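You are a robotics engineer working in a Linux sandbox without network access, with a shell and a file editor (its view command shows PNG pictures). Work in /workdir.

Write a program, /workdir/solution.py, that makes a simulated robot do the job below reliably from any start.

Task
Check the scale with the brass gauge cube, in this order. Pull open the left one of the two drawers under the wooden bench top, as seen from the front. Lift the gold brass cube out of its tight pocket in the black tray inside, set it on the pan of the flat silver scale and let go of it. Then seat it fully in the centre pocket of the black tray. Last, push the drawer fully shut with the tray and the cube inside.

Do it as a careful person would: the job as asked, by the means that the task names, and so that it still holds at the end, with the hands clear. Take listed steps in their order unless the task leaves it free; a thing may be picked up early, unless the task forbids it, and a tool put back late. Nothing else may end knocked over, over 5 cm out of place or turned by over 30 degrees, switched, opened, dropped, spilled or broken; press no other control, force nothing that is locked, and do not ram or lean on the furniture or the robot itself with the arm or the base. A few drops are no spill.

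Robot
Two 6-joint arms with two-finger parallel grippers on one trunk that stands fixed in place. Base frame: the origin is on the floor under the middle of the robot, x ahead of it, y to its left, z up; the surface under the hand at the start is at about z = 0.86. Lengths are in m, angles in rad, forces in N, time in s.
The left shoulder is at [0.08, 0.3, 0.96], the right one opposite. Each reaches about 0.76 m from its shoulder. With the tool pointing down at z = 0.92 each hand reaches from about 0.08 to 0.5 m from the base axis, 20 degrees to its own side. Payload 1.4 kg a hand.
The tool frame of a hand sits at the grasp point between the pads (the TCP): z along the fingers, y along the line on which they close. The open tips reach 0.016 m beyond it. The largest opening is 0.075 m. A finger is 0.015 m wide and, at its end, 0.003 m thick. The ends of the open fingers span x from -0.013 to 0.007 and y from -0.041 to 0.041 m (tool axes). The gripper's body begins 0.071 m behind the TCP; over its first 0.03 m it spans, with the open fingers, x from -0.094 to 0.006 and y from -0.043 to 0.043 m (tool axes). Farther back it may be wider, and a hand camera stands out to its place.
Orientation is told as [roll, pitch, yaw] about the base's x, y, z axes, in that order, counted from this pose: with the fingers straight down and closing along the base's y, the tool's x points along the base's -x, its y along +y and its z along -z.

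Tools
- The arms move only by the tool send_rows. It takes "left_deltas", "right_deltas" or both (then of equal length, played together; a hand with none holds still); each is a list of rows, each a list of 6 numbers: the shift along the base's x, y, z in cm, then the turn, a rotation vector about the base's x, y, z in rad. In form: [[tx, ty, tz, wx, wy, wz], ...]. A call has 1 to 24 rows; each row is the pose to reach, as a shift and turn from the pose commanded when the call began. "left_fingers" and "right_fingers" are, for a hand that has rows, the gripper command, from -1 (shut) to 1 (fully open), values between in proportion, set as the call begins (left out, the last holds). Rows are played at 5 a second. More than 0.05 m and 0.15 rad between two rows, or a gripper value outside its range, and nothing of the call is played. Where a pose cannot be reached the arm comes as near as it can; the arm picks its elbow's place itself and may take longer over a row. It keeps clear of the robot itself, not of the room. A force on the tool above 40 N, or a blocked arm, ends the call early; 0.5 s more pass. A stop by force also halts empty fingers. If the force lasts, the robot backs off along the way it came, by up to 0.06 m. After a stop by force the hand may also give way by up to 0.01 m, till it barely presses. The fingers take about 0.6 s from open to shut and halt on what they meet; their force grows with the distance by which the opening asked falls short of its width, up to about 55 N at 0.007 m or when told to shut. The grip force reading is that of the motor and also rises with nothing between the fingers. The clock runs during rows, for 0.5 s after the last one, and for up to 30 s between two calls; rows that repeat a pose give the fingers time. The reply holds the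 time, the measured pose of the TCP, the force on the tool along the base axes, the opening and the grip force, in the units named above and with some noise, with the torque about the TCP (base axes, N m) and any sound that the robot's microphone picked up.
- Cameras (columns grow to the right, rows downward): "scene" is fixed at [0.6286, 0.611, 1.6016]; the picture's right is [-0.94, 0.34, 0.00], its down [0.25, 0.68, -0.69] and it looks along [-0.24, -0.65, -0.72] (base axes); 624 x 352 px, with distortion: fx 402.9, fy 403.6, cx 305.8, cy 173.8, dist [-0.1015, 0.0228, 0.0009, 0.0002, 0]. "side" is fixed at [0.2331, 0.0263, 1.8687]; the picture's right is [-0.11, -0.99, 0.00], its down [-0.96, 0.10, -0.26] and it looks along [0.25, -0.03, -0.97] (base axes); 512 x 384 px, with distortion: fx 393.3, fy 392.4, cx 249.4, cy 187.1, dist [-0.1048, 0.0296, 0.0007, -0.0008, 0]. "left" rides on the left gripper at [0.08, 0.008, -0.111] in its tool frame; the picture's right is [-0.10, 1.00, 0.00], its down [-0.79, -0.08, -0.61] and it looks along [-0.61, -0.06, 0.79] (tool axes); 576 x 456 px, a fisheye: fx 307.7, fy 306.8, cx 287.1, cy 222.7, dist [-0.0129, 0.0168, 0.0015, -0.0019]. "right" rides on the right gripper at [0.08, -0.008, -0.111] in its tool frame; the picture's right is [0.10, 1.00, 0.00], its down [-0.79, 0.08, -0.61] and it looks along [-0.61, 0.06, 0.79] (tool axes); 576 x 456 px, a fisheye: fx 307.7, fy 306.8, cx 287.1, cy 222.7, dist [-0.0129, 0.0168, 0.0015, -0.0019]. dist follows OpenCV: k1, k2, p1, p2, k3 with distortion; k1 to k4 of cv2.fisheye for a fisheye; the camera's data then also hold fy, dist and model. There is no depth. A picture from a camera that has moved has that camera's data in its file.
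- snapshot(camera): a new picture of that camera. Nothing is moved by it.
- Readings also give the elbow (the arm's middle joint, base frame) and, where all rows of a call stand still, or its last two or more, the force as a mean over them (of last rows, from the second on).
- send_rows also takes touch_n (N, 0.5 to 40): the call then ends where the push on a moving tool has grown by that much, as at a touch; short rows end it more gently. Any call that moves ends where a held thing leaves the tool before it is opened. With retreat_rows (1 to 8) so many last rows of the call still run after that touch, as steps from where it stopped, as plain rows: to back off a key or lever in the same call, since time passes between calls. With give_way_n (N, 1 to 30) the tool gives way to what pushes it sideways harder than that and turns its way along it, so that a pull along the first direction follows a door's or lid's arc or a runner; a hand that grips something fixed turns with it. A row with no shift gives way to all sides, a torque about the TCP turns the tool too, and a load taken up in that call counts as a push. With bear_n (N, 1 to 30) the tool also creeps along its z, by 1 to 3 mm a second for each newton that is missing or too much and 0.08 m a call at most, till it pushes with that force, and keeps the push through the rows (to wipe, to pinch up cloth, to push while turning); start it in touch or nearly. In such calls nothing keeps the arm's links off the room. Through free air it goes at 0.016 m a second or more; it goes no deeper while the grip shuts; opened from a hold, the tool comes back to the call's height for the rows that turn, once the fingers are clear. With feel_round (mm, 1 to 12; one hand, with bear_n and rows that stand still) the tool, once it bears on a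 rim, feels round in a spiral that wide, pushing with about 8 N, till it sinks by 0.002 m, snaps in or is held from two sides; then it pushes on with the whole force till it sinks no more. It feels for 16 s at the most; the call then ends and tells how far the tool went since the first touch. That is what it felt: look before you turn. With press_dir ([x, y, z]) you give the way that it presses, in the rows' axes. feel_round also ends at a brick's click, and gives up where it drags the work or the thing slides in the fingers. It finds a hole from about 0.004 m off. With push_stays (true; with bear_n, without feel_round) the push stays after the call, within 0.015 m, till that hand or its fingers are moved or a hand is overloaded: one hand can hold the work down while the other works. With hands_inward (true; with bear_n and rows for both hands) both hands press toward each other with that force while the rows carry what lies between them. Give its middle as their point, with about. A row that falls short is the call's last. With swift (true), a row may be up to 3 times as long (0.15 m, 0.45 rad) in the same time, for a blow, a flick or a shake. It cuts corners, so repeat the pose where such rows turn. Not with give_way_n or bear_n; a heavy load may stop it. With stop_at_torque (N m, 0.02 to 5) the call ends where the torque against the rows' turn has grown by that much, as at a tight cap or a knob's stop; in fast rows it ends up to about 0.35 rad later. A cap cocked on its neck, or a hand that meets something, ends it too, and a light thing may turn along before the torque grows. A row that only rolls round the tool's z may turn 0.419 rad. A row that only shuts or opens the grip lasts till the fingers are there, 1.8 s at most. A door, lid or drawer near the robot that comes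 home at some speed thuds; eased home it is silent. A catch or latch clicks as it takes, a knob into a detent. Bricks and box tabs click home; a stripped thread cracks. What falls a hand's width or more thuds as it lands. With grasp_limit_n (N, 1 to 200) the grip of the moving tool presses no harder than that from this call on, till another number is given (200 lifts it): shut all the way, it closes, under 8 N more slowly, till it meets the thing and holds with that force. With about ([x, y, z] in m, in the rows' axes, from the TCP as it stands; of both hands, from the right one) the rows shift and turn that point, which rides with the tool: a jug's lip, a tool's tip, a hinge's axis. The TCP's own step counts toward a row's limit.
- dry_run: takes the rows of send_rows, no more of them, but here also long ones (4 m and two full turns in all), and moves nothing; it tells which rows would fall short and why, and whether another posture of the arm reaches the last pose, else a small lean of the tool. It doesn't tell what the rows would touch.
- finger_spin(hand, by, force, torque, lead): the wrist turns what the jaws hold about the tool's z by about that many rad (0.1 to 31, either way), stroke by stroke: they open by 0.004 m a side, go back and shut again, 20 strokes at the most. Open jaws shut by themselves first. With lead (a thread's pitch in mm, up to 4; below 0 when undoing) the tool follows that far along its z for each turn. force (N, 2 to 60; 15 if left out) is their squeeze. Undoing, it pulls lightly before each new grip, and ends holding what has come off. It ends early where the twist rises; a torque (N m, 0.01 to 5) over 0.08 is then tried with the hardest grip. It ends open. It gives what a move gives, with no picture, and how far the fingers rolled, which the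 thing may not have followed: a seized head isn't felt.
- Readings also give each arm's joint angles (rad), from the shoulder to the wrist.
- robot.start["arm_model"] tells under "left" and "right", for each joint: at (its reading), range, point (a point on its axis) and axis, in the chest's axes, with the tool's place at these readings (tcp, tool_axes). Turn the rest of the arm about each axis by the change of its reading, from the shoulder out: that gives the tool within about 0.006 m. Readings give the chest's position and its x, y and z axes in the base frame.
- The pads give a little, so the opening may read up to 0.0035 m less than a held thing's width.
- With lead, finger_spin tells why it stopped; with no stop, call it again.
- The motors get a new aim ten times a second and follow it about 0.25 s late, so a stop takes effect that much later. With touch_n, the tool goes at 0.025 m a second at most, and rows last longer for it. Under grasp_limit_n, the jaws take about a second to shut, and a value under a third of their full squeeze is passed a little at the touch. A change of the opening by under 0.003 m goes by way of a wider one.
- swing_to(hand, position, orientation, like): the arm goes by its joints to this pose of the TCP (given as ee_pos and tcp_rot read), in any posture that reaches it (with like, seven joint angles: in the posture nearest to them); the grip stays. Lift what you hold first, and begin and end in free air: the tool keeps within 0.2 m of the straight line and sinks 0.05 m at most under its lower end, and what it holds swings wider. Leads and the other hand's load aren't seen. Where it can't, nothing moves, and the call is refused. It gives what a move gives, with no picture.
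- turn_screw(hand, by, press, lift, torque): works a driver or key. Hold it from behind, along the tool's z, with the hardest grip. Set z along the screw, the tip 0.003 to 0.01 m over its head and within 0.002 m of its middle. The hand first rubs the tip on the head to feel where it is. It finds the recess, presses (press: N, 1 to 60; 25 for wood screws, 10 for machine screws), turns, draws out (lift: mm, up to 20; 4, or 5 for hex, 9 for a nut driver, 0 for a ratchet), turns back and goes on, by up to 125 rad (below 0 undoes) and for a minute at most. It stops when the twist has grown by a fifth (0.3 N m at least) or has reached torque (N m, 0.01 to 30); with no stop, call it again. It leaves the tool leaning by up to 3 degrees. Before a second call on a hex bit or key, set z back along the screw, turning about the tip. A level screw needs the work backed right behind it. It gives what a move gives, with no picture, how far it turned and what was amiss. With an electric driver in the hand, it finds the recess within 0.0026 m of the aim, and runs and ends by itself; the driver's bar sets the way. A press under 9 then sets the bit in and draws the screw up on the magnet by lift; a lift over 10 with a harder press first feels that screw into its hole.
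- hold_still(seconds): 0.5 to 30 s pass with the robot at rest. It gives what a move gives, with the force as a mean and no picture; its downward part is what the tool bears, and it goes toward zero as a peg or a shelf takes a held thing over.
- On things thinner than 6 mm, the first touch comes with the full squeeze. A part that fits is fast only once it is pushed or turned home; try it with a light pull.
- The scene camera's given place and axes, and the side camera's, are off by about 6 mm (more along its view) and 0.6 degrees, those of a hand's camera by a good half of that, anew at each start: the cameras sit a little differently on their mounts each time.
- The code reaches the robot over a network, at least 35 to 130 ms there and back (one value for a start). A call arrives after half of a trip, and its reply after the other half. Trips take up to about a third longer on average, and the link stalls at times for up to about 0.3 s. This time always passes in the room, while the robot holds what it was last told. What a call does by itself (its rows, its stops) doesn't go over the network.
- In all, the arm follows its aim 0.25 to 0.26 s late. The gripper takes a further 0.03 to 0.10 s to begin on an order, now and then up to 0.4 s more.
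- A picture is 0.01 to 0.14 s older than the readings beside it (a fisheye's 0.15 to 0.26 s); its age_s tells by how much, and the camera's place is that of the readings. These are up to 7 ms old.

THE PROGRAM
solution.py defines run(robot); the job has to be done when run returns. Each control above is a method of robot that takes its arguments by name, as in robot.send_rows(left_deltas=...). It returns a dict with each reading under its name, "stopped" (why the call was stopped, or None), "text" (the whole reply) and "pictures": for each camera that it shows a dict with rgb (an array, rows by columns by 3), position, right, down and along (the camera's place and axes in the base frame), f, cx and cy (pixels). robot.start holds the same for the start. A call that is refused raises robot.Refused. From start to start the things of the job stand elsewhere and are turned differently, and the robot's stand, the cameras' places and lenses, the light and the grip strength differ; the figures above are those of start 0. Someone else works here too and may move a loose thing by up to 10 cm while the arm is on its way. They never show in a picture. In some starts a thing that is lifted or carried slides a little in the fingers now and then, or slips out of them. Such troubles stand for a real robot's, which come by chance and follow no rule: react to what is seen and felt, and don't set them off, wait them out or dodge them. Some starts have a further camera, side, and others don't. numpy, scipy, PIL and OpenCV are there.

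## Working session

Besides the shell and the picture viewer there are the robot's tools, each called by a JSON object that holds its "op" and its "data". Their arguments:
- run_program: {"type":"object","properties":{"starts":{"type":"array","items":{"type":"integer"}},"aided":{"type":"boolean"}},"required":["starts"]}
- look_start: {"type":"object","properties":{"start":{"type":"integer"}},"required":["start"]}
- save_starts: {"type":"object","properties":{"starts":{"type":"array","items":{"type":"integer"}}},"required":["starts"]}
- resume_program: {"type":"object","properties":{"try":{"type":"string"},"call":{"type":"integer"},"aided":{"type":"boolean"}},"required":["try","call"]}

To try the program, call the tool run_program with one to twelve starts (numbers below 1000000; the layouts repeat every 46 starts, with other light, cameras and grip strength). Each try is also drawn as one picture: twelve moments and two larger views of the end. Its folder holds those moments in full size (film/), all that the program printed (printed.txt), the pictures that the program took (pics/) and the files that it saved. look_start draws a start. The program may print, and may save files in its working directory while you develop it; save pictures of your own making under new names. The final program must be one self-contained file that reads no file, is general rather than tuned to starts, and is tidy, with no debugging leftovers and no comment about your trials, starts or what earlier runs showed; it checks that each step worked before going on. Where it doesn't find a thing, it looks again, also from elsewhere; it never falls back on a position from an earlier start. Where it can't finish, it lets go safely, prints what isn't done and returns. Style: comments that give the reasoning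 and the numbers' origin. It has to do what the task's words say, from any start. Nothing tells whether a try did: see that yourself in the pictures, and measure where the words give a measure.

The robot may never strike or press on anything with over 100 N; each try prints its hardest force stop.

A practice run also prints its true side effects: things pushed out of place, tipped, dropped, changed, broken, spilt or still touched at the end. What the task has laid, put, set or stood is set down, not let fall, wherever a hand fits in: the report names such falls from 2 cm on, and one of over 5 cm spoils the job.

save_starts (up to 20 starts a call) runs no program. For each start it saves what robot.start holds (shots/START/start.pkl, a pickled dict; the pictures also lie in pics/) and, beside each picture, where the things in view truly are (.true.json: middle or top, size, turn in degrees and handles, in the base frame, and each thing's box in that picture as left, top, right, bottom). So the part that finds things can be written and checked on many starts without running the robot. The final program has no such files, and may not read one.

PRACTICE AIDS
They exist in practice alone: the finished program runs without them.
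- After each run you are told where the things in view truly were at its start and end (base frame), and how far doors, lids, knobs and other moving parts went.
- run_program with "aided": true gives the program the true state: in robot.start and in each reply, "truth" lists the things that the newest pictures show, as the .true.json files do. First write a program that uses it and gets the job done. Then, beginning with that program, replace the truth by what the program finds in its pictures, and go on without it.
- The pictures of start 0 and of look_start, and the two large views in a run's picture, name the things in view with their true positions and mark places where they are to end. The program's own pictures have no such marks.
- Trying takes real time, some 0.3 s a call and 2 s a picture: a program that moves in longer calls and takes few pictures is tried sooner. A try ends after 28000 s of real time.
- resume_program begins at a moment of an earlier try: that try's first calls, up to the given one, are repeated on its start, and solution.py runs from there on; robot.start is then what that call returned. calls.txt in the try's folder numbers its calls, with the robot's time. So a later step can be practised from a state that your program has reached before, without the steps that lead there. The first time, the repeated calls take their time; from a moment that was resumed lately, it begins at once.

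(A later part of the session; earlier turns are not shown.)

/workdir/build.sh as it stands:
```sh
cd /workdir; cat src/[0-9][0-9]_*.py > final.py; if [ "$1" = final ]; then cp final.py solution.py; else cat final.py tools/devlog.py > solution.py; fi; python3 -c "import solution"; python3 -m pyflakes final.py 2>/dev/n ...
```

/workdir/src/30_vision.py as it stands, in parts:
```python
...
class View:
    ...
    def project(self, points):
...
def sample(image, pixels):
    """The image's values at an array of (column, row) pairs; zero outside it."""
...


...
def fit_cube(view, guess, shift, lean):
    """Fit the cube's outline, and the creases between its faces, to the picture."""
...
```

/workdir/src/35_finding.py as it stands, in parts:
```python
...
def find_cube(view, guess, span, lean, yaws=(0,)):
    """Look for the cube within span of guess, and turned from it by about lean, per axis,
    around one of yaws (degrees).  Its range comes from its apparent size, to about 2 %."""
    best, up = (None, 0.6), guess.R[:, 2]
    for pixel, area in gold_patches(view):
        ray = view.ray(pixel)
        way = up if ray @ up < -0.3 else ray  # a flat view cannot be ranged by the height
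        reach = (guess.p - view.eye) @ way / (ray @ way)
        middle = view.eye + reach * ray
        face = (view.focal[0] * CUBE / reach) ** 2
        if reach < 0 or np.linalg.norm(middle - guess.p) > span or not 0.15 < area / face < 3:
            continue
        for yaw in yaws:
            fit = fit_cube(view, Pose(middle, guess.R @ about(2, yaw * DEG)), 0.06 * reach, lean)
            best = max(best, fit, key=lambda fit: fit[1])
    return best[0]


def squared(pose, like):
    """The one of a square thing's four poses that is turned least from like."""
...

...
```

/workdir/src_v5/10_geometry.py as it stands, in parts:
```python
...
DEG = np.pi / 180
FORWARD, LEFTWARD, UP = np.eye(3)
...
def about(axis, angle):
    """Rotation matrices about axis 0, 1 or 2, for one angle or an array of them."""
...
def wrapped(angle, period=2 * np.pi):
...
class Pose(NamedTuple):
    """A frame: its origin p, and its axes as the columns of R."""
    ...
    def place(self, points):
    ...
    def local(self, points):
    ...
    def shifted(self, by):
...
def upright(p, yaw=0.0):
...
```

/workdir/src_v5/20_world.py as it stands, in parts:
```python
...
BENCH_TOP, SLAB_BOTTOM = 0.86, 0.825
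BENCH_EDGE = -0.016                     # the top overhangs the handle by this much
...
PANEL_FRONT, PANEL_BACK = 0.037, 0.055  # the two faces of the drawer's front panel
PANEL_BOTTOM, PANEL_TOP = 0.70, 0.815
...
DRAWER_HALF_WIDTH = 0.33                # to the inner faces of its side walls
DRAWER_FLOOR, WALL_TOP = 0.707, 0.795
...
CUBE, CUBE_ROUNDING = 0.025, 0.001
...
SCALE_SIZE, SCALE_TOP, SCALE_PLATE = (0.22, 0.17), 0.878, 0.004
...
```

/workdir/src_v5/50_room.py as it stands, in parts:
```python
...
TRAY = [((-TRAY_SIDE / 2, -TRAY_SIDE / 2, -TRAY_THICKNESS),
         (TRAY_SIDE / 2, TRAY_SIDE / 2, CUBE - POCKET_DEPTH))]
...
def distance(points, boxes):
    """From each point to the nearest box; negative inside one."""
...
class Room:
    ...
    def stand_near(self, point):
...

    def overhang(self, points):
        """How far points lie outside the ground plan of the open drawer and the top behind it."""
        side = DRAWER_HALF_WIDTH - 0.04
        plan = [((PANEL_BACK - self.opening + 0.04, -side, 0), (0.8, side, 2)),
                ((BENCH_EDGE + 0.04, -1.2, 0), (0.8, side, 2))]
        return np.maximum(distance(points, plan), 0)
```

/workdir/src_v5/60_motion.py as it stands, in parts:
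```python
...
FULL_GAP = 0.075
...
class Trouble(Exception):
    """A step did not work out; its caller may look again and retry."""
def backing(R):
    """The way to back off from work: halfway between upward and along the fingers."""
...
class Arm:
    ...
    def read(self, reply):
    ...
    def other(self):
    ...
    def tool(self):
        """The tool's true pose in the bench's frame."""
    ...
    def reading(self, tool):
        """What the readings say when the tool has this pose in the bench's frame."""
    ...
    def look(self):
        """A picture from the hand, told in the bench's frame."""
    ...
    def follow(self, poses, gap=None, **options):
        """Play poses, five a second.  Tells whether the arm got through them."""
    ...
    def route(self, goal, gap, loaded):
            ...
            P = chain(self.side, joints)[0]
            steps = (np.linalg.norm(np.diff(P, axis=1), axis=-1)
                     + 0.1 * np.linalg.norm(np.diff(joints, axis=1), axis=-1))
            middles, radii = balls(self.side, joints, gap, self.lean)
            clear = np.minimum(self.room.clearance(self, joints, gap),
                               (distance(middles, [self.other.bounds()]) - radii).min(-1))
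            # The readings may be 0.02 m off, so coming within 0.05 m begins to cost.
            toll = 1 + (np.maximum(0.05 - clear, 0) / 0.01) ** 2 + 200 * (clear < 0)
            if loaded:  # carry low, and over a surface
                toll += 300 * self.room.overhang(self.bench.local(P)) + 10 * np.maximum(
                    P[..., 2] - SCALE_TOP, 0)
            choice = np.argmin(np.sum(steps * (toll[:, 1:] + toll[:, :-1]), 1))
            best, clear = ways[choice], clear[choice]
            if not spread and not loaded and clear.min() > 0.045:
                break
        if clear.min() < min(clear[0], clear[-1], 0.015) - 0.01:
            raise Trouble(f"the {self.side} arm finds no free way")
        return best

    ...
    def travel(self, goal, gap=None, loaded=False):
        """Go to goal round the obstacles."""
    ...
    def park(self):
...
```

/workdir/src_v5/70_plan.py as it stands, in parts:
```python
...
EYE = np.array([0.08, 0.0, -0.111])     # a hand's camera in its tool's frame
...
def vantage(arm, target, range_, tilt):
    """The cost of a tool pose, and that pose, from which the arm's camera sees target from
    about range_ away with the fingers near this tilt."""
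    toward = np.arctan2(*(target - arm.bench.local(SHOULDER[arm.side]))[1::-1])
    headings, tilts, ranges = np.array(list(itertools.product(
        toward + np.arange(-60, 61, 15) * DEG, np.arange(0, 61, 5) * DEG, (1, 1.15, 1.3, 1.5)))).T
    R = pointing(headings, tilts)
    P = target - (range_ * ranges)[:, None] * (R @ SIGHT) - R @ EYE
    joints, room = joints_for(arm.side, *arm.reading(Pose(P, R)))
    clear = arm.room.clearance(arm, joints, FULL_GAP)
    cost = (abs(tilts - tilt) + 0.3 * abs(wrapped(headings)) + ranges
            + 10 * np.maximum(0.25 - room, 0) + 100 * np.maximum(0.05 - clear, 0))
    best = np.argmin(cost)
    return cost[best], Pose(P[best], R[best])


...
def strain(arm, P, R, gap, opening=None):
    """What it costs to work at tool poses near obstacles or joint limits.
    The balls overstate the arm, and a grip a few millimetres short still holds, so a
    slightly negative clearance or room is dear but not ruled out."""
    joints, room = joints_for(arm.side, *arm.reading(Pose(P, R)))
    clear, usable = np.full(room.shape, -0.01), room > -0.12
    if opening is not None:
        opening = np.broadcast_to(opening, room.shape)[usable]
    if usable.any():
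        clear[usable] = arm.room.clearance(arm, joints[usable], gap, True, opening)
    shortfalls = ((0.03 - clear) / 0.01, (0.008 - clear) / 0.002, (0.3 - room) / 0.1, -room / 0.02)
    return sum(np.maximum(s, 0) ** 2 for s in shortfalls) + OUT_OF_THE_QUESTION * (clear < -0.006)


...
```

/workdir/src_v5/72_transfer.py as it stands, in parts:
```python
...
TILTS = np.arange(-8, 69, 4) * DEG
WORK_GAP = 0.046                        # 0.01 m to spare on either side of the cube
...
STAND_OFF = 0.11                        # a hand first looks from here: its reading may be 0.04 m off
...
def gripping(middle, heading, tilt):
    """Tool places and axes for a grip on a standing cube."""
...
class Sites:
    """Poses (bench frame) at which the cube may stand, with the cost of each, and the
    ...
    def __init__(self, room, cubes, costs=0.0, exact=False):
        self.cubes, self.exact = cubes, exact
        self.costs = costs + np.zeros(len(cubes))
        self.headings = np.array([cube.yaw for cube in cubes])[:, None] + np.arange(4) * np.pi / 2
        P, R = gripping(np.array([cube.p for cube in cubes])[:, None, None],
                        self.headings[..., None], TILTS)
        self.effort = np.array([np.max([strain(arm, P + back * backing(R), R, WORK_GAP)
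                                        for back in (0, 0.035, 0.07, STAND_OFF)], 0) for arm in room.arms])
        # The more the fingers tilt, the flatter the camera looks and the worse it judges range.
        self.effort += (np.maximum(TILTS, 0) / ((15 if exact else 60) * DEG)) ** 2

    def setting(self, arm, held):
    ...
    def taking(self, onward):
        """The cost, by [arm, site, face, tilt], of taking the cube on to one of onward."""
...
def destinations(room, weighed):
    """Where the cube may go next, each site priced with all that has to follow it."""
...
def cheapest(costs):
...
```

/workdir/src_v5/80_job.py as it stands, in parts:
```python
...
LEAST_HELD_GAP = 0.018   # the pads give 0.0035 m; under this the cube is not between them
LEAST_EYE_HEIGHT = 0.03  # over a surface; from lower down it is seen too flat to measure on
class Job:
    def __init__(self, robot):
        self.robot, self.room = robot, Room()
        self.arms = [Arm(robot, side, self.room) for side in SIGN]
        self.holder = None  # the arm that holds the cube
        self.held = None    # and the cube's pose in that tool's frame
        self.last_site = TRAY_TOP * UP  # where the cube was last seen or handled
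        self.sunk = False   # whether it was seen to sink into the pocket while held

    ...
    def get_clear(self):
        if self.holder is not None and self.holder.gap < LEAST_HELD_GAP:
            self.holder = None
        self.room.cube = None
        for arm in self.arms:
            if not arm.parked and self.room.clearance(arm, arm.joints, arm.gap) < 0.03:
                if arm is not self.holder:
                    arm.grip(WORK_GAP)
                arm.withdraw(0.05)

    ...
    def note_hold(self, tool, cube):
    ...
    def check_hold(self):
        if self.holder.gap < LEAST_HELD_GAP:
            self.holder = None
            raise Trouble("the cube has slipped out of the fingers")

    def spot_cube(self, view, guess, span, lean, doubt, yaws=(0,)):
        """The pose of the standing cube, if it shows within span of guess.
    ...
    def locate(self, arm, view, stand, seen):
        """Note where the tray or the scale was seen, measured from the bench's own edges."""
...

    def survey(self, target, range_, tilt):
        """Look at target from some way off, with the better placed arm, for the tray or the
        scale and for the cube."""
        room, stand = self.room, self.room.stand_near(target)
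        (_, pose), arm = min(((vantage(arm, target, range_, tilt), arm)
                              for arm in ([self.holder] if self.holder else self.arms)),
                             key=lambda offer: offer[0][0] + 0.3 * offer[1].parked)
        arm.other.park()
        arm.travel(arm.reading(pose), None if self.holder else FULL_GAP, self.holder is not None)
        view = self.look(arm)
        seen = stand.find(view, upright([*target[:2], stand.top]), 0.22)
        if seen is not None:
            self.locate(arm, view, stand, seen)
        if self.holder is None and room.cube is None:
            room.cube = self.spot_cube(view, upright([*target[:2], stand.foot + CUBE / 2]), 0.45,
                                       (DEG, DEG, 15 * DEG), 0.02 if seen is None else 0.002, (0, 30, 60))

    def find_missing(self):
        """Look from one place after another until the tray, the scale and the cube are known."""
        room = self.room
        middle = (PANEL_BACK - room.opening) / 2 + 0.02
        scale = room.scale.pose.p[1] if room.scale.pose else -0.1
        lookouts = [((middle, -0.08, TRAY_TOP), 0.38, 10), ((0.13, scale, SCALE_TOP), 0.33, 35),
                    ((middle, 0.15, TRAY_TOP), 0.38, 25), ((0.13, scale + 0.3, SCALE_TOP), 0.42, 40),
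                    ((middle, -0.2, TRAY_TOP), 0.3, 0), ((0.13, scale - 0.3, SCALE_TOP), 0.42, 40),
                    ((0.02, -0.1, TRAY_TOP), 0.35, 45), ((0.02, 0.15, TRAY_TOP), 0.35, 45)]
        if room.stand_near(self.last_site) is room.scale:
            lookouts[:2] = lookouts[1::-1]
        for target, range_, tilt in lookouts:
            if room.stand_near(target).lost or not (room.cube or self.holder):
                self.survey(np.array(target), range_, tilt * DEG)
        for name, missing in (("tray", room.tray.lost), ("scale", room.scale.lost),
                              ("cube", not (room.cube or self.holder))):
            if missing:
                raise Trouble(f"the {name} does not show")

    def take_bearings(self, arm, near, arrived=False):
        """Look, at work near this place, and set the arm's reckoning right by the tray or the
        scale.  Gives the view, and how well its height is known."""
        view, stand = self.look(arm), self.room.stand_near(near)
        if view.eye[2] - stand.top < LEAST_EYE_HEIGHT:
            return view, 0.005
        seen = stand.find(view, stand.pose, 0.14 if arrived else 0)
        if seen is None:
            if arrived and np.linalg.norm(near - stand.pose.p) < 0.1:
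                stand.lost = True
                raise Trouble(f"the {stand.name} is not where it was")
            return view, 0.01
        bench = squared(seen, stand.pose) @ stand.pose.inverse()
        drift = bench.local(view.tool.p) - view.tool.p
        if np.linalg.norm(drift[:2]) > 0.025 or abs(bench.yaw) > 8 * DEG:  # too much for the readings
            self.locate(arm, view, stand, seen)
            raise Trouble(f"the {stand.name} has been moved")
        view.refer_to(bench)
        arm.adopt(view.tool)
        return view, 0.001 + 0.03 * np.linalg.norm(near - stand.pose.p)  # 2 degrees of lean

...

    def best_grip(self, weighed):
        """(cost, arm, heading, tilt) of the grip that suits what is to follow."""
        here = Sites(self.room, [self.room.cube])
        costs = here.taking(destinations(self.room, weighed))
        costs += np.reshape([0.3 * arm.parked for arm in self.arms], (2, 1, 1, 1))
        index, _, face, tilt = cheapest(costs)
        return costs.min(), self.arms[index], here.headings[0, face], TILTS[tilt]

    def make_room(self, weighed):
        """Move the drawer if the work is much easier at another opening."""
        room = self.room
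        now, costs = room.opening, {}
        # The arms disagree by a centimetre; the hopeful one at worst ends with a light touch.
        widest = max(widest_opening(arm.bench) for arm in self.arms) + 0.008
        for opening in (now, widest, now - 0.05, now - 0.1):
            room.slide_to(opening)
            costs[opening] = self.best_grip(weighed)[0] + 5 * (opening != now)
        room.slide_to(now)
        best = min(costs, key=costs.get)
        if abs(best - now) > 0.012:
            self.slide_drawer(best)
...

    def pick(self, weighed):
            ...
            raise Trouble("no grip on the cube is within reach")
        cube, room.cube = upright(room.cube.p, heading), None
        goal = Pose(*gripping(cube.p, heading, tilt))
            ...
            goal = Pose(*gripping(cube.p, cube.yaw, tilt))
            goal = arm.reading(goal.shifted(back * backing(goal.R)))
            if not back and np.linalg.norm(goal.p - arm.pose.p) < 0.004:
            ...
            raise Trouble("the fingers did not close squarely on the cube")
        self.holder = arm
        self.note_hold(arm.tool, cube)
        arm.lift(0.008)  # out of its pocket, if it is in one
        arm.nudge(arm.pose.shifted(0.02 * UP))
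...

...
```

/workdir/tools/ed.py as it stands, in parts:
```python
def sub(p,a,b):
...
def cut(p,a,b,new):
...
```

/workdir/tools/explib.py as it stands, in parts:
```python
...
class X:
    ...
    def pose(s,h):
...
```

```bash
cd /workdir && cat > /tmp/e.py <<'E'
exec(open('/workdir/tools/ed.py').read())
# height plausibility
sub('35_finding.py','''            fit = fit_cube(view, Pose(middle, guess.R @ about(2, yaw * DEG)), 0.06 * reach, lean)
            best = max(best, fit, key=lambda fit: fit[1])
''','''            cube, support = fit_cube(view, Pose(middle, guess.R @ about(2, yaw * DEG)),
                                     0.06 * reach, lean)
            # Other yellow things fit only at a range that puts them at the wrong height.
            if support > best[1] and abs((cube.p - guess.p) @ up) < 0.04:
                best = (cube, support)
''')
sub('50_room.py','''    def overhang(self, points):''','''    def in_sight(self, eye, points):
        """Whether points show from eye, past the drawer's rim and the edge of the top."""
        def at(height):
            share = (height - points[..., 2:]) / np.maximum((eye - points)[..., 2:], 1e-3)
            return points + np.clip(share, 0, 1) * (eye - points)

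        return (points[..., 2] > SLAB_BOTTOM) | (
            (at(PANEL_TOP)[..., 0] > PANEL_BACK - self.opening)
            & (abs(at(WALL_TOP)[..., 1]) < DRAWER_HALF_WIDTH)
            & (np.maximum(at(SLAB_BOTTOM), at(BENCH_TOP))[..., 0] < BENCH_EDGE))

    def open_spots(self):
        """Places all over the drawer's floor and the front of the top, 0.04 m apart."""
        return np.array(
            [(x, y, DRAWER_FLOOR) for x in np.arange(PANEL_BACK - self.opening + 0.02, 0.08, 0.04)
             for y in np.arange(-0.3, 0.31, 0.04)]
            + [(x, y, BENCH_TOP) for x in np.arange(0, 0.25, 0.04)
               for y in np.arange(-0.5, 0.31, 0.04)])

    def overhang(self, points):''')
sub('70_plan.py','''        toward + np.arange(-60, 61, 15) * DEG, np.arange(0, 61, 5) * DEG, (1, 1.15, 1.3, 1.5)))).T''','''        toward + np.arange(-90, 91, 15) * DEG, np.arange(-20, 61, 5) * DEG, (1, 1.15, 1.3, 1.5)))).T''')
sub('70_plan.py','''    cost = (abs(tilts - tilt) + 0.3 * abs(wrapped(headings)) + ranges
''','''    hidden = ~arm.room.in_sight(P + R @ EYE, target)
    cost = (abs(tilts - tilt) + 0.3 * abs(wrapped(headings)) + ranges + 3 * hidden
''')
sub('70_plan.py','room > -0.12','room > -0.3')
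sub('70_plan.py','a grip a few millimetres short still holds, so a','a grip a centimetre short still holds, so a')
sub('72_transfer.py','''        P, R = gripping(np.array([cube.p for cube in cubes])[:, None, None],
                        self.headings[..., None], TILTS)
        self.effort = np.array([np.max([strain(arm, P + back * backing(R), R, WORK_GAP)
                                        for back in (0, 0.035, 0.07, STAND_OFF)], 0) for arm in room.arms])
        # The more the fingers tilt, the flatter the camera looks and the worse it judges range.
        self.effort += (np.maximum(TILTS, 0) / ((15 if exact else 60) * DEG)) ** 2
''','''        middles = np.array([cube.p for cube in cubes])[:, None, None]
        P, R = gripping(middles, self.headings[..., None], TILTS)
        self.effort = np.array([np.max([strain(arm, P + back * backing(R), R, WORK_GAP)
                                        for back in (0, 0.035, 0.07, STAND_OFF)], 0)
                                for arm in room.arms])
        # The more the fingers tilt, the flatter the camera looks and the worse it judges range.
        self.effort += (np.maximum(TILTS, 0) / ((15 if exact else 60) * DEG)) ** 2
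        self.effort += 30 * ~room.in_sight(P + R @ EYE + 0.06 * backing(R), middles - CUBE / 2 * UP)
''')
sub('60_motion.py','''            if loaded:  # carry low, and over a surface
                toll += 300 * self.room.overhang(self.bench.local(P)) + 10 * np.maximum(
                    P[..., 2] - SCALE_TOP, 0)
''','''            if loaded:  # carry low, over a surface, and rather not over the other cubes
                load = self.bench.local(P)
                beside = distance(self.room.tray.pose.local(load) * [1, 1, 0], TRAY)
                toll += (300 * self.room.overhang(load) + 10 * np.maximum(P[..., 2] - SCALE_TOP, 0)
                         + 50 * np.clip(0.03 - beside, 0, 0.04))
''')
cut('80_job.py','    def survey(self','    def take_bearings','''    def survey(self, target, range_, tilt):
        """Look at target from some way off, with the better placed arm, for the tray or the
        scale and for the cube.  Gives the view."""
        room, stand = self.room, self.room.stand_near(target)
        (_, pose), arm = min(((vantage(arm, target, range_, tilt * DEG), arm)
                              for arm in ([self.holder] if self.holder else self.arms)),
                             key=lambda offer: offer[0][0] + 0.3 * offer[1].parked)
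        arm.other.park()
        arm.travel(arm.reading(pose), None if self.holder else FULL_GAP, self.holder is not None)
        view = self.look(arm)
        seen = stand.find(view, upright([*target[:2], stand.top]) if stand.lost else stand.pose, 0.22)
        if seen is not None:
            self.locate(arm, view, stand, seen)
        if self.holder is None and room.cube is None:
            room.cube = self.spot_cube(view, upright([*target[:2], stand.foot + CUBE / 2]), 0.45,
                                       (DEG, DEG, 15 * DEG), 0.02 if seen is None else 0.002,
                                       (0, 30, 60))
        return view

    def find_missing(self):
        """Look from one place after another until the tray, the scale and the cube are known."""
        room = self.room
        middle = (PANEL_BACK - room.opening) / 2 + 0.02
        lookouts = {  # x and y of the target, range, tilt
            room.tray: [(middle, -0.08, 0.38, 10), (middle, 0.15, 0.38, 25), (middle, -0.2, 0.3, 0),
                        (0.02, -0.1, 0.35, 45), (0.02, 0.15, 0.35, 45)],
            room.scale: [(0.13, -0.1, 0.33, 35), (0.13, 0.2, 0.42, 40), (0.13, -0.4, 0.42, 40)]}
        for stand, places in lookouts.items():
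            for x, y, range_, tilt in places:
                if stand.lost:
                    self.survey(np.array([x, y, stand.top]), range_, tilt)
            if stand.lost:
                raise Trouble(f"the {stand.name} does not show")
        # A lost cube is looked for ever further from where it was last, at spots not yet seen.
        spots = room.open_spots()
        for _ in range(10):
            if room.cube or self.holder or not len(spots):
                break
            target = spots[np.argmin(np.linalg.norm((spots - self.last_site) * [1, 1, 2], axis=1))]
            view = self.survey(target, 0.33, 15 if target[2] < SLAB_BOTTOM else 35)
            seen = (room.in_sight(view.eye, spots) & (sample(view.free, view.project(spots)) > 0)
                    & (np.linalg.norm(spots - view.eye, axis=1) < 0.5) & (spots[:, 2] == target[2]))
            spots = spots[~seen & (np.linalg.norm(spots - target, axis=1) > 0.06)]
        if not (room.cube or self.holder):
            raise Trouble("the cube does not show")

''')
cut('80_job.py','    def best_grip(self','    def make_room','''    def best_grip(self, weighed):
        """(cost, arm, heading, tilt) of the grip that suits what is to follow."""
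        room, cube = self.room, self.room.cube
        # Outside the tray the jaws may close somewhat askew: they square the cube up.
        in_tray = distance(room.tray.pose.local(cube.p), TRAY) < 0
        skews = np.zeros(1) if in_tray else np.arange(-24, 25, 8) * DEG
        here = Sites(room, [cube @ upright((0, 0, 0), skew) for skew in skews])
        costs = here.taking(destinations(room, weighed)) + (skews[:, None, None] / (5 * DEG)) ** 2
        costs += np.reshape([0.3 * arm.parked for arm in self.arms], (2, 1, 1, 1))
        for arm, heading in self.missed:
            costs[self.arms.index(arm), abs(wrapped(here.headings - heading)) < 30 * DEG] += 8
        index, skew, face, tilt = cheapest(costs)
        return costs.min(), self.arms[index], here.headings[skew, face], TILTS[tilt]

''')
sub('80_job.py','''        self.sunk = False ''','''        self.missed = []    # arm and heading of the grips that have failed in a row
        self.sunk = False ''')
cut('80_job.py','        cube, room.cube = upright(room.cube.p, heading), None','            goal = arm.reading(goal.shifted(back','''        self.missed.append((arm, heading))
        cube, room.cube = squared(room.cube, upright((0, 0, 0), heading)), None
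        goal = Pose(*gripping(cube.p, heading, tilt))
        skew, planned = wrapped(heading - cube.yaw), cube.yaw
        arm.other.park()
        arm.travel(arm.reading(goal.shifted(STAND_OFF * backing(goal.R))), WORK_GAP)
        for count, back in enumerate((0.06, 0.025, 0, 0, 0)):
            eye, foot = arm.tool.place(EYE), cube.p - CUBE / 2 * UP
            if eye[2] > foot[2] + LEAST_EYE_HEIGHT and room.in_sight(eye, foot):
                view, doubt = self.take_bearings(arm, cube.p, count == 0)
                # The closing jaws square up a cube that is somewhat turned, and flat views
                # tell its turn badly, so only the steeper ones may change the heading.
                steep = tilt < 38 * DEG
                seen = self.spot_cube(view, cube, 0.05, (DEG, DEG, (12 if steep else 4) * DEG), doubt)
                if seen is None:
                    raise Trouble("the cube is not where it was")
                cube = upright(seen.p, seen.yaw if steep else planned)
                if abs(wrapped(cube.yaw - planned)) > 20 * DEG:
                    raise Trouble("the cube has been turned")
            goal = Pose(*gripping(cube.p, cube.yaw + skew, tilt))
''')
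sub('80_job.py','''        self.holder = arm
        self.note_hold(arm.tool, cube)
''','''        self.holder, self.missed = arm, []
        self.note_hold(arm.tool, upright(cube.p, cube.yaw + skew))
''')
E
python3 /tmp/e.py; sh build.sh; cat tools/resume.py; python3 /tmp/t4.py
```

```text
# experiment helper: rebuild a Job from the truth in a resumed try
def restore(robot,side,bench,opening,holding=True):
    r=robot.hold_still(seconds=0.5); pics={}
    for sd in SIGN:
        s=robot.snapshot(camera=sd); pics.update(s['pictures'])
        if sd==side: TT=things(s)
    r=dict(r); r['pictures']=pics; robot.start=r
    job=Job(robot); arm=job.arms[list(SIGN).index(side)]
    for a in job.arms: a.bench=bench
    job.room.opening=opening
    q=TT['black sample tray middle centre pocket']
    job.room.tray.put(bench.inverse()@upright(q['top'],(q['yaw']+90)*DEG))
    job.room.scale.put(upright((.124,-.184,0)))
    v=arm.look(); seen=find_tray(v,job.room.tray.pose,0.14); v.refer_to(squared(seen,job.room.tray.pose)@job.room.tray.pose.inverse()); arm.adopt(v.tool)
    c=TT['brass cube']; heading=np.arctan2(*(-v.tool.R[:,1][[0,1]]*[-1,1]))
    heading=np.arctan2(v.tool.R[1,1],v.tool.R[0,1])-np.pi/2
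    cube=upright(bench.local(c['centre']),heading)
    if holding:
        h=v.tool.inverse()@cube; job.holder,job.held=arm,Pose(h.p,pointing(0,grip_tilt(h)).T)
    place=squared(pocket(job.room.tray.pose),cube)
    return job,arm,place
def tell(job,arm,place,tag=''):
    v,_=job.take_bearings(arm,place.p); r=LOG[-1][4]; q=things(r).get('black sample tray middle centre pocket',{})
    _print(tag,true_rel(r)[15:],'tray',q.get('top'),q.get('yaw'),'est',mm(place.local((v.tool@job.held).p)) if job.holder else '')
    return v
0 ['op 0.405 cost 7.1 right 0 32', 'op 0.435 cost 7.5 right 0 32'] pan 0.4 right tilt 36 bend 0.86 pocket [1.8 0.6]
1 ['op 0.405 cost 24.1 left -90 28', 'op 0.435 cost 20.8 right 90 8'] pan 2.4 right tilt 68 bend 0.63 pocket [1.1 0. ]
2 ['op 0.345 cost 16.5 right 0 36', 'op 0.375 cost 7.3 right 0 32'] pan 0.2 right tilt 24 bend 0.98 pocket [11.   3.2]
3 ['op 0.355 cost 9.4 right 90 48', 'op 0.435 cost 8.0 right 90 48'] pan 0.8 right tilt 52 bend 0.63 pocket [0.1 0. ]
4 ['op 0.345 cost 4.6 right 90 28', 'op 0.375 cost 4.2 right 90 32'] pan 0.2 right tilt 24 bend 1.04 pocket [0.  0.1]
5 ['op 0.405 cost 21.6 right 90 4', 'op 0.435 cost 23.7 left -90 32'] pan 2.4 right tilt 68 bend 0.63 pocket [4.6 0. ]
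7 ['op 0.405 cost 18.4 left -90 52', 'op 0.435 cost 17.1 left -90 52'] pan 2.4 left tilt 68 bend 0.63 pocket [  0.  286.4]
10 ['op 0.355 cost 12.0 right 90 48', 'op 0.435 cost 9.7 right 90 48'] pan 1.1 right tilt 56 bend 0.58 pocket [0.  0.1]
11 ['op 0.355 cost 23.3 left -90 48', 'op 0.435 cost 15.8 left -90 48'] pan 2.2 right tilt 64 bend 0.6 pocket [0.3 1.1]
15 ['op 0.405 cost 25.0 right 0 48', 'op 0.435 cost 14.0 right 0 48'] pan 0.4 right tilt 40 bend 0.72 pocket [7.7 7.1]
20 ['op 0.405 cost 5.6 right 0 40', 'op 0.435 cost 5.1 right 0 40'] pan 0.4 right tilt 36 bend 0.91 pocket [5.8 0.3]
28 ['op 0.355 cost 8.2 right -90 48', 'op 0.435 cost 8.0 right -90 48'] pan 0.8 right tilt 52 bend 0.68 pocket [1461.    0.]
```

```bash
cd /workdir && cat > /tmp/e.py <<'E'
exec(open('/workdir/tools/ed.py').read())
sub('80_job.py','''        if self.holder is not None and self.holder.gap < LEAST_HELD_GAP:
            self.holder = None
        self.room.cube = None''','''        if self.holder is not None and self.holder.gap < LEAST_HELD_GAP:
            self.last_site, self.holder = self.holder.tool.p, None
        self.room.cube = None''')
sub('80_job.py','''        if self.holder.gap < LEAST_HELD_GAP:
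            self.holder = None
            raise''','''        if self.holder.gap < LEAST_HELD_GAP:
            raise''')
sub('80_job.py','(spots - self.last_site) * [1, 1, 2]','(spots - self.last_site) * [1, 1, 0.2]')
sub('80_job.py','''        if view.eye[2] - stand.top < LEAST_EYE_HEIGHT:
''','''        if view.eye[2] - stand.top < LEAST_EYE_HEIGHT or not self.room.in_sight(view.eye, stand.pose.p):
''')
cut('80_job.py','            eye, foot = arm.tool','            goal = Pose(*gripping(cube.p, cube.yaw + skew','''            view, doubt = self.take_bearings(arm, cube.p, count == 0)
            foot = cube.p - CUBE / 2 * UP
            if view.eye[2] > foot[2] + LEAST_EYE_HEIGHT and room.in_sight(view.eye, foot):
                # Flat views tell the cube's turn badly; only steeper ones may change the heading.
                steep = tilt < 38 * DEG
                seen = self.spot_cube(view, cube, 0.05, (DEG, DEG, (12 if steep else 4) * DEG), doubt)
                if seen is None:
                    raise Trouble("the cube is not where it was")
                cube = upright(seen.p, seen.yaw if steep else planned)
                if abs(wrapped(cube.yaw - planned)) > 20 * DEG:
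                    raise Trouble("the cube has been turned")
''')
E
python3 /tmp/e.py; sh build.sh
```

```text
(no output)
```

{"op": "run_program", "data": {"starts": [1,16,23,6,9,19,27,29], "aided": true}}

```text
start 1: the program crashed; ended at 88 s after 40 calls; force stops 0; side effects: none; picture: runs/025_start1/film.png
truly, at the start (base frame, m): left inspection bench drawer middle [0.869, 0.034, 0.737], slid to 0.0 (shut 0.0, open 0.445); parts scale pan top [0.818, -0.15, 0.878], turned -90.0 degrees; parts scale tare button middle [0.714, -0.205, 0.879], slid to -0.0 (shut 0.0, open 0.002)
truly, at the end (base frame, m): left inspection bench drawer middle [0.473, 0.034, 0.737], slid to 0.3965 (shut 0.0, open 0.445); brass cube middle [0.404, -0.126, 0.727], turned -91.0 degrees; parts scale pan top [0.818, -0.15, 0.878], turned -90.0 degrees; black sample tray middle centre pocket top [0.447, -0.085, 0.715], turned -90.0 degrees; steel cube middle [0.405, -0.043, 0.727], turned -90.0 degrees; black sample tray middle [0.447, -0.085, 0.712], turned -90.0 degrees; plastic cube middle [0.489, -0.043, 0.727], turned -90.0 degrees; parts scale tare button middle [0.714, -0.205, 0.879], slid to -0.0 (shut 0.0, open 0.002)
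truly, parts that move: left inspection bench drawer slides from 0 (shut) to 445 (open) mm: 0 at the start, 0 to 396.5 on the way, 396.5 at the end; parts scale tare button slides from 0 (shut) to 2 (open) mm: -0 at the start, -0 to -0 on the way, -0 at the end; press ram slides from 0 (shut) to 38 (open) mm: -0 at the start, -0 to -0 on the way, -0 at the end
#36 Setback: the cube has slipped out of the fingers.
Traceback (most recent call last):
  File "solution.py", line 1848, in run
    try: _run(Spy(robot))
         ~~~~^^^^^^^^^^^^
  File "solution.py", line 1749, in run
    job.persist(*steps[0][1:])
    ~~~~~~~~~~~^^^^^^^^^^^^^^^
  File "solution.py", line 1302, in persist
    if step():
       ~~~~^^
  File "solution.py", line 1744, in <lambda>
    ("set the cube on the scale", lambda: job.move_cube(weighed=False), 12),
                                          ~~~~~~~~~~~~~^^^^^^^^^^^^^^^
  File "solution.py", line 1732, in move_cube
    self.find_missing()
    ~~~~~~~~~~~~~~~~~^^
  File "solution.py", line 1419, in find_missing
    seen = (room.in_sight(view.eye, spots) & (sample(view.free, view.project(spots)) > 0)
                          ^^^^^^^^
AttributeError: 'NoneType' object has no attribute 'eye'

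start 16: the program crashed; ended at 197 s after 112 calls; force stops 0; side effects: none; picture: runs/025_start16/film.png
truly, at the start (base frame, m): left inspection bench drawer middle [0.819, 0.184, 0.737], slid to 0.0 (shut 0.0, open 0.445); parts scale pan top [0.768, 0.0, 0.878], turned -90.0 degrees; hand brush middle [0.68, -0.43, 0.899], turned -87.0 degrees; parts scale tare button middle [0.664, -0.055, 0.879], slid to -0.0 (shut 0.0, open 0.002)
truly, at the end (base frame, m): left inspection bench drawer middle [0.377, 0.184, 0.737], slid to 0.4429 (shut 0.0, open 0.445); brass cube middle [0.441, 0.131, 0.719], turned -89.0 degrees; parts scale pan top [0.768, 0.0, 0.878], turned -90.0 degrees; black sample tray middle centre pocket top [0.476, 0.034, 0.715], turned -90.0 degrees; steel cube middle [0.434, 0.076, 0.727], turned -90.0 degrees; plastic cube middle [0.518, 0.076, 0.727], turned -90.0 degrees; black sample tray middle [0.476, 0.034, 0.712], turned -90.0 degrees; parts scale tare button middle [0.664, -0.055, 0.879], slid to -0.0 (shut 0.0, open 0.002); blue cube tray middle [0.74, 0.25, 0.865], turned -90.0 degrees; parts scale middle [0.75, 0.0, 0.869], turned -90.0 degrees
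truly, parts that move: left inspection bench drawer slides from 0 (shut) to 445 (open) mm: 0 at the start, 0 to 442.9 on the way, 442.9 at the end; parts scale tare button slides from 0 (shut) to 2 (open) mm: -0 at the start, -0 to -0 on the way, -0 at the end; press ram slides from 0 (shut) to 38 (open) mm: -0 at the start, -0 to -0 on the way, -0 at the end; press lever turns from 0 (shut) to 90 (open) degrees: -0 at the start, -0 to -0 on the way, -0 at the end
Traceback (most recent call last):
  File "solution.py", line 1848, in run
    try: _run(Spy(robot))
         ~~~~^^^^^^^^^^^^
  File "solution.py", line 1749, in run
    job.persist(*steps[0][1:])
    ~~~~~~~~~~~^^^^^^^^^^^^^^^
  File "solution.py", line 1302, in persist
    if step():
       ~~~~^^
  File "solution.py", line 1745, in <lambda>
    ("seat the cube in the centre pocket", lambda: job.move_cube(weighed=True), 16),
                                                   ~~~~~~~~~~~~~^^^^^^^^^^^^^^
  File "solution.py", line 1732, in move_cube
    self.find_missing()
    ~~~~~~~~~~~~~~~~~^^
  File "solution.py", line 1419, in find_missing
    seen = (room.in_sight(view.eye, spots) & (sample(view.free, view.project(spots)) > 0)
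                          ^^^^^^^^
AttributeError: 'NoneType' object has no attribute 'eye'

start 23: the program ran to its end; ended at 266 s after 160 calls; force stops 0; side effects: none; picture: runs/025_start23/film.png
truly, at the start (base frame, m): left inspection bench drawer middle [0.78, -0.167, 0.737], slid to 0.0 (shut 0.0, open 0.445); parts scale pan top [0.614, -0.26, 0.878], turned -135.0 degrees; parts scale tare button middle [0.501, -0.226, 0.879], slid to -0.0 (shut 0.0, open 0.002); parts scale middle [0.601, -0.247, 0.869], turned -135.0 degrees; hand brush middle [0.247, -0.502, 0.899], turned -132.0 degrees; inspection card middle [0.467, -0.636, 0.86], turned -131.0 degrees; right inspection bench drawer middle [0.28, -0.667, 0.737], slid to 0.0 (shut 0.0, open 0.445); blue cube tray middle [0.771, -0.064, 0.865], turned -135.0 degrees
truly, at the end (base frame, m): left inspection bench drawer middle [0.78, -0.167, 0.737], slid to -0.0 (shut 0.0, open 0.445); brass cube middle [0.624, -0.287, 0.727], turned 135.0 degrees; parts scale pan top [0.614, -0.26, 0.878], turned -135.0 degrees; black sample tray middle centre pocket top [0.625, -0.288, 0.715], turned -135.0 degrees; hand brush middle [0.247, -0.502, 0.899], turned -132.0 degrees; inspection card middle [0.467, -0.636, 0.86], turned -131.0 degrees; parts scale tare button middle [0.501, -0.226, 0.879], slid to -0.0 (shut 0.0, open 0.002); right inspection bench drawer middle [0.28, -0.667, 0.737], slid to 0.0 (shut 0.0, open 0.445); reject dish middle [0.396, -0.792, 0.881], turned -135.0 degrees
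truly, parts that move: left inspection bench drawer slides from 0 (shut) to 445 (open) mm: 0 at the start, 0 to 353 on the way, -0 at the end; parts scale tare button slides from 0 (shut) to 2 (open) mm: -0 at the start, -0 to -0 on the way, -0 at the end; right inspection bench drawer slides from 0 (shut) to 445 (open) mm: 0 at the start, 0 to 0 on the way, 0 at the end; press ram slides from 0 (shut) to 38 (open) mm: -0 at the start, -0 to -0 on the way, -0 at the end; press lever turns from 0 (shut) to 90 (open) degrees: -0 at the start, -0 to -0 on the way, -0 at the end
#159 Done: shut the drawer.

start 6: the program crashed; ended at 91 s after 39 calls; force stops 0; side effects: none; picture: runs/025_start6/film.png
truly, at the start (base frame, m): left inspection bench drawer middle [0.869, 0.034, 0.737], slid to 0.0 (shut 0.0, open 0.445); parts scale pan top [0.818, -0.15, 0.878], turned -90.0 degrees
truly, at the end (base frame, m): left inspection bench drawer middle [0.449, 0.034, 0.737], slid to 0.4208 (shut 0.0, open 0.445); brass cube middle [0.435, -0.129, 0.719], turned 172.0 degrees; parts scale pan top [0.818, -0.15, 0.878], turned -90.0 degrees; black sample tray middle centre pocket top [0.424, 0.008, 0.715], turned -90.0 degrees; black sample tray middle [0.424, 0.008, 0.712], turned -90.0 degrees; parts scale tare button middle [0.714, -0.205, 0.879], slid to -0.0 (shut 0.0, open 0.002); plastic cube middle [0.465, 0.05, 0.727], turned -90.0 degrees; steel cube middle [0.381, 0.05, 0.727], turned -90.0 degrees; parts scale middle [0.8, -0.15, 0.869], turned -90.0 degrees; blue cube tray middle [0.79, 0.1, 0.865], turned -90.0 degrees
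truly, parts that move: left inspection bench drawer slides from 0 (shut) to 445 (open) mm: 0 at the start, 0 to 420.8 on the way, 420.8 at the end; parts scale tare button slides from 0 (shut) to 2 (open) mm: -0 at the start, -0 to -0 on the way, -0 at the end; press ram slides from 0 (shut) to 38 (open) mm: -0 at the start, -0 to -0 on the way, -0 at the end
#37 Setback: the cube has slipped out of the fingers.
Traceback (most recent call last):
  File "solution.py", line 1848, in run
    try: _run(Spy(robot))
         ~~~~^^^^^^^^^^^^
  File "solution.py", line 1749, in run
    job.persist(*steps[0][1:])
    ~~~~~~~~~~~^^^^^^^^^^^^^^^
  File "solution.py", line 1302, in persist
    if step():
       ~~~~^^
  File "solution.py", line 1744, in <lambda>
    ("set the cube on the scale", lambda: job.move_cube(weighed=False), 12),
                                          ~~~~~~~~~~~~~^^^^^^^^^^^^^^^
  File "solution.py", line 1732, in move_cube
    self.find_missing()
    ~~~~~~~~~~~~~~~~~^^
  File "solution.py", line 1419, in find_missing
    seen = (room.in_sight(view.eye, spots) & (sample(view.free, view.project(spots)) > 0)
                          ^^^^^^^^
AttributeError: 'NoneType' object has no attribute 'eye'

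start 9: the program crashed; ended at 66 s after 27 calls; force stops 0; side effects: brass cube was dragged, not carried; picture: runs/025_start9/film.png
truly, at the start (base frame, m): left inspection bench drawer middle [0.851, -0.167, 0.737], slid to 0.0 (shut 0.0, open 0.445); parts scale pan top [0.684, -0.26, 0.878], turned -135.0 degrees; parts scale tare button middle [0.572, -0.226, 0.879], slid to -0.0 (shut 0.0, open 0.002); hand brush middle [0.318, -0.502, 0.899], turned -132.0 degrees
truly, at the end (base frame, m): left inspection bench drawer middle [0.557, 0.127, 0.737], slid to 0.4155 (shut 0.0, open 0.445); brass cube middle [0.448, -0.035, 0.727], turned -135.0 degrees; parts scale pan top [0.684, -0.26, 0.878], turned -135.0 degrees; black sample tray middle centre pocket top [0.507, -0.035, 0.715], turned -135.0 degrees; steel cube middle [0.507, 0.024, 0.727], turned -135.0 degrees; black sample tray middle [0.507, -0.035, 0.712], turned -135.0 degrees; plastic cube middle [0.567, -0.035, 0.727], turned -135.0 degrees; parts scale tare button middle [0.572, -0.226, 0.879], slid to -0.0 (shut 0.0, open 0.002); parts scale middle [0.672, -0.247, 0.869], turned -135.0 degrees; blue cube tray middle [0.841, -0.064, 0.865], turned -135.0 degrees
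truly, parts that move: left inspection bench drawer slides from 0 (shut) to 445 (open) mm: 0 at the start, 0 to 415.5 on the way, 415.5 at the end; parts scale tare button slides from 0 (shut) to 2 (open) mm: -0 at the start, -0 to -0 on the way, -0 at the end; right inspection bench drawer slides from 0 (shut) to 445 (open) mm: 0 at the start, 0 to 0 on the way, 0 at the end
#25 Setback: the tray has been moved.
Traceback (most recent call last):
  File "solution.py", line 1848, in run
    try: _run(Spy(robot))
         ~~~~^^^^^^^^^^^^
  File "solution.py", line 1749, in run
    job.persist(*steps[0][1:])
    ~~~~~~~~~~~^^^^^^^^^^^^^^^
  File "solution.py", line 1302, in persist
    if step():
       ~~~~^^
  File "solution.py", line 1744, in <lambda>
    ("set the cube on the scale", lambda: job.move_cube(weighed=False), 12),
                                          ~~~~~~~~~~~~~^^^^^^^^^^^^^^^
  File "solution.py", line 1732, in move_cube
    self.find_missing()
    ~~~~~~~~~~~~~~~~~^^
  File "solution.py", line 1419, in find_missing
    seen = (room.in_sight(view.eye, spots) & (sample(view.free, view.project(spots)) > 0)
                          ^^^^^^^^
AttributeError: 'NoneType' object has no attribute 'eye'

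start 19: the program crashed; ended at 185 s after 105 calls; force stops 0; side effects: none; picture: runs/025_start19/film.png
truly, at the start (base frame, m): left inspection bench drawer middle [0.819, -0.016, 0.737], slid to 0.0 (shut 0.0, open 0.445); parts scale pan top [0.768, -0.2, 0.878], turned -90.0 degrees; parts scale tare button middle [0.664, -0.255, 0.879], slid to -0.0 (shut 0.0, open 0.002)
truly, at the end (base frame, m): left inspection bench drawer middle [0.49, -0.016, 0.737], slid to 0.3292 (shut 0.0, open 0.445); brass cube middle [0.541, -0.117, 0.719], turned -56.0 degrees; parts scale pan top [0.768, -0.2, 0.878], turned -90.0 degrees; black sample tray middle centre pocket top [0.465, -0.253, 0.715], turned -90.0 degrees; plastic cube middle [0.507, -0.211, 0.727], turned -90.0 degrees; steel cube middle [0.423, -0.211, 0.727], turned -90.0 degrees; black sample tray middle [0.465, -0.253, 0.712], turned -90.0 degrees; parts scale tare button middle [0.664, -0.255, 0.879], slid to -0.0 (shut 0.0, open 0.002); parts scale middle [0.75, -0.2, 0.869], turned -90.0 degrees; blue cube tray middle [0.74, 0.05, 0.865], turned -90.0 degrees
truly, parts that move: left inspection bench drawer slides from 0 (shut) to 445 (open) mm: 0 at the start, 0 to 329.2 on the way, 329.2 at the end; parts scale tare button slides from 0 (shut) to 2 (open) mm: -0 at the start, -0 to -0 on the way, -0 at the end; press ram slides from 0 (shut) to 38 (open) mm: -0 at the start, -0 to -0 on the way, -0 at the end; press lever turns from 0 (shut) to 90 (open) degrees: -0 at the start, -0 to -0 on the way, -0 at the end
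Traceback (most recent call last):
  File "solution.py", line 1848, in run
    try: _run(Spy(robot))
         ~~~~^^^^^^^^^^^^
  File "solution.py", line 1749, in run
    job.persist(*steps[0][1:])
    ~~~~~~~~~~~^^^^^^^^^^^^^^^
  File "solution.py", line 1302, in persist
    if step():
       ~~~~^^
  File "solution.py", line 1745, in <lambda>
    ("seat the cube in the centre pocket", lambda: job.move_cube(weighed=True), 16),
                                                   ~~~~~~~~~~~~~^^^^^^^^^^^^^^
  File "solution.py", line 1732, in move_cube
    self.find_missing()
    ~~~~~~~~~~~~~~~~~^^
  File "solution.py", line 1419, in find_missing
    seen = (room.in_sight(view.eye, spots) & (sample(view.free, view.project(spots)) > 0)
                          ^^^^^^^^
AttributeError: 'NoneType' object has no attribute 'eye'

start 27: the program crashed; ended at 184 s after 94 calls; force stops 0; side effects: none; picture: runs/025_start27/film.png
truly, at the start (base frame, m): left inspection bench drawer middle [0.816, -0.131, 0.737], slid to 0.0 (shut 0.0, open 0.445); parts scale pan top [0.649, -0.225, 0.878], turned -135.0 degrees; parts scale tare button middle [0.537, -0.19, 0.879], slid to -0.0 (shut 0.0, open 0.002); hand brush middle [0.283, -0.467, 0.899], turned -132.0 degrees; parts scale middle [0.636, -0.212, 0.869], turned -135.0 degrees
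truly, at the end (base frame, m): left inspection bench drawer middle [0.522, 0.163, 0.737], slid to 0.4156 (shut 0.0, open 0.445); brass cube middle [0.484, 0.202, 0.719], turned 127.0 degrees; parts scale pan top [0.649, -0.225, 0.878], turned -135.0 degrees; black sample tray middle centre pocket top [0.447, 0.023, 0.715], turned -135.0 degrees; hand brush middle [0.283, -0.467, 0.899], turned -132.0 degrees; steel cube middle [0.447, 0.083, 0.727], turned -135.0 degrees; black sample tray middle [0.447, 0.023, 0.712], turned -135.0 degrees; plastic cube middle [0.506, 0.024, 0.727], turned -135.0 degrees; inspection card middle [0.502, -0.601, 0.86], turned -131.0 degrees; right inspection bench drawer middle [0.315, -0.632, 0.737], slid to 0.0 (shut 0.0, open 0.445); microfibre cloth middle [0.096, -0.777, 0.863]; reject dish middle [0.431, -0.757, 0.881], turned -135.0 degrees
truly, parts that move: left inspection bench drawer slides from 0 (shut) to 445 (open) mm: 0 at the start, 0 to 415.6 on the way, 415.6 at the end; parts scale tare button slides from 0 (shut) to 2 (open) mm: -0 at the start, -0 to -0 on the way, -0 at the end; right inspection bench drawer slides from 0 (shut) to 445 (open) mm: 0 at the start, 0 to 0 on the way, 0 at the end; press ram slides from 0 (shut) to 38 (open) mm: -0 at the start, -0 to -0 on the way, -0 at the end; press lever turns from 0 (shut) to 90 (open) degrees: -0 at the start, -0 to -0 on the way, -0 at the end
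#92 Setback: the tray has been moved.
Traceback (most recent call last):
  File "solution.py", line 1848, in run
    try: _run(Spy(robot))
         ~~~~^^^^^^^^^^^^
  File "solution.py", line 1749, in run
    job.persist(*steps[0][1:])
    ~~~~~~~~~~~^^^^^^^^^^^^^^^
  File "solution.py", line 1302, in persist
    if step():
       ~~~~^^
  File "solution.py", line 1745, in <lambda>
    ("seat the cube in the centre pocket", lambda: job.move_cube(weighed=True), 16),
                                                   ~~~~~~~~~~~~~^^^^^^^^^^^^^^
  File "solution.py", line 1732, in move_cube
    self.find_missing()
    ~~~~~~~~~~~~~~~~~^^
  File "solution.py", line 1419, in find_missing
    seen = (room.in_sight(view.eye, spots) & (sample(view.free, view.project(spots)) > 0)
                          ^^^^^^^^
AttributeError: 'NoneType' object has no attribute 'eye'

start 29: the program ran to its end; ended at 1818 s after 1448 calls; force stops 0; side effects: none; picture: runs/025_start29/film.png
truly, at the start (base frame, m): left inspection bench drawer middle [0.78, -0.237, 0.737], slid to 0.0 (shut 0.0, open 0.445); parts scale pan top [0.614, -0.331, 0.878], turned -135.0 degrees; parts scale tare button middle [0.501, -0.296, 0.879], slid to -0.0 (shut 0.0, open 0.002); parts scale middle [0.601, -0.318, 0.869], turned -135.0 degrees; hand brush middle [0.247, -0.573, 0.899], turned -132.0 degrees
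truly, at the end (base frame, m): left inspection bench drawer middle [0.512, 0.031, 0.737], slid to 0.3797 (shut 0.0, open 0.445); brass cube middle [0.576, -0.027, 0.719], turned -77.0 degrees; parts scale pan top [0.614, -0.331, 0.878], turned -135.0 degrees; black sample tray middle centre pocket top [0.519, -0.165, 0.715], turned -134.0 degrees; hand brush middle [0.247, -0.573, 0.899], turned -132.0 degrees; parts scale tare button middle [0.501, -0.296, 0.879], slid to -0.0 (shut 0.0, open 0.002); inspection card middle [0.467, -0.707, 0.86], turned -131.0 degrees; parts scale middle [0.601, -0.318, 0.869], turned -135.0 degrees
truly, parts that move: left inspection bench drawer slides from 0 (shut) to 445 (open) mm: 0 at the start, 0 to 380.1 on the way, 379.7 at the end; parts scale tare button slides from 0 (shut) to 2 (open) mm: -0 at the start, -0 to -0 on the way, -0 at the end; press ram slides from 0 (shut) to 38 (open) mm: -0 at the start, -0 to -0 on the way, -0 at the end; press lever turns from 0 (shut) to 90 (open) degrees: -0 at the start, -0 to -0 on the way, -0 at the end
#1447 Not done, since it was not confirmed: seat the cube in the centre pocket; shut the drawer.
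```

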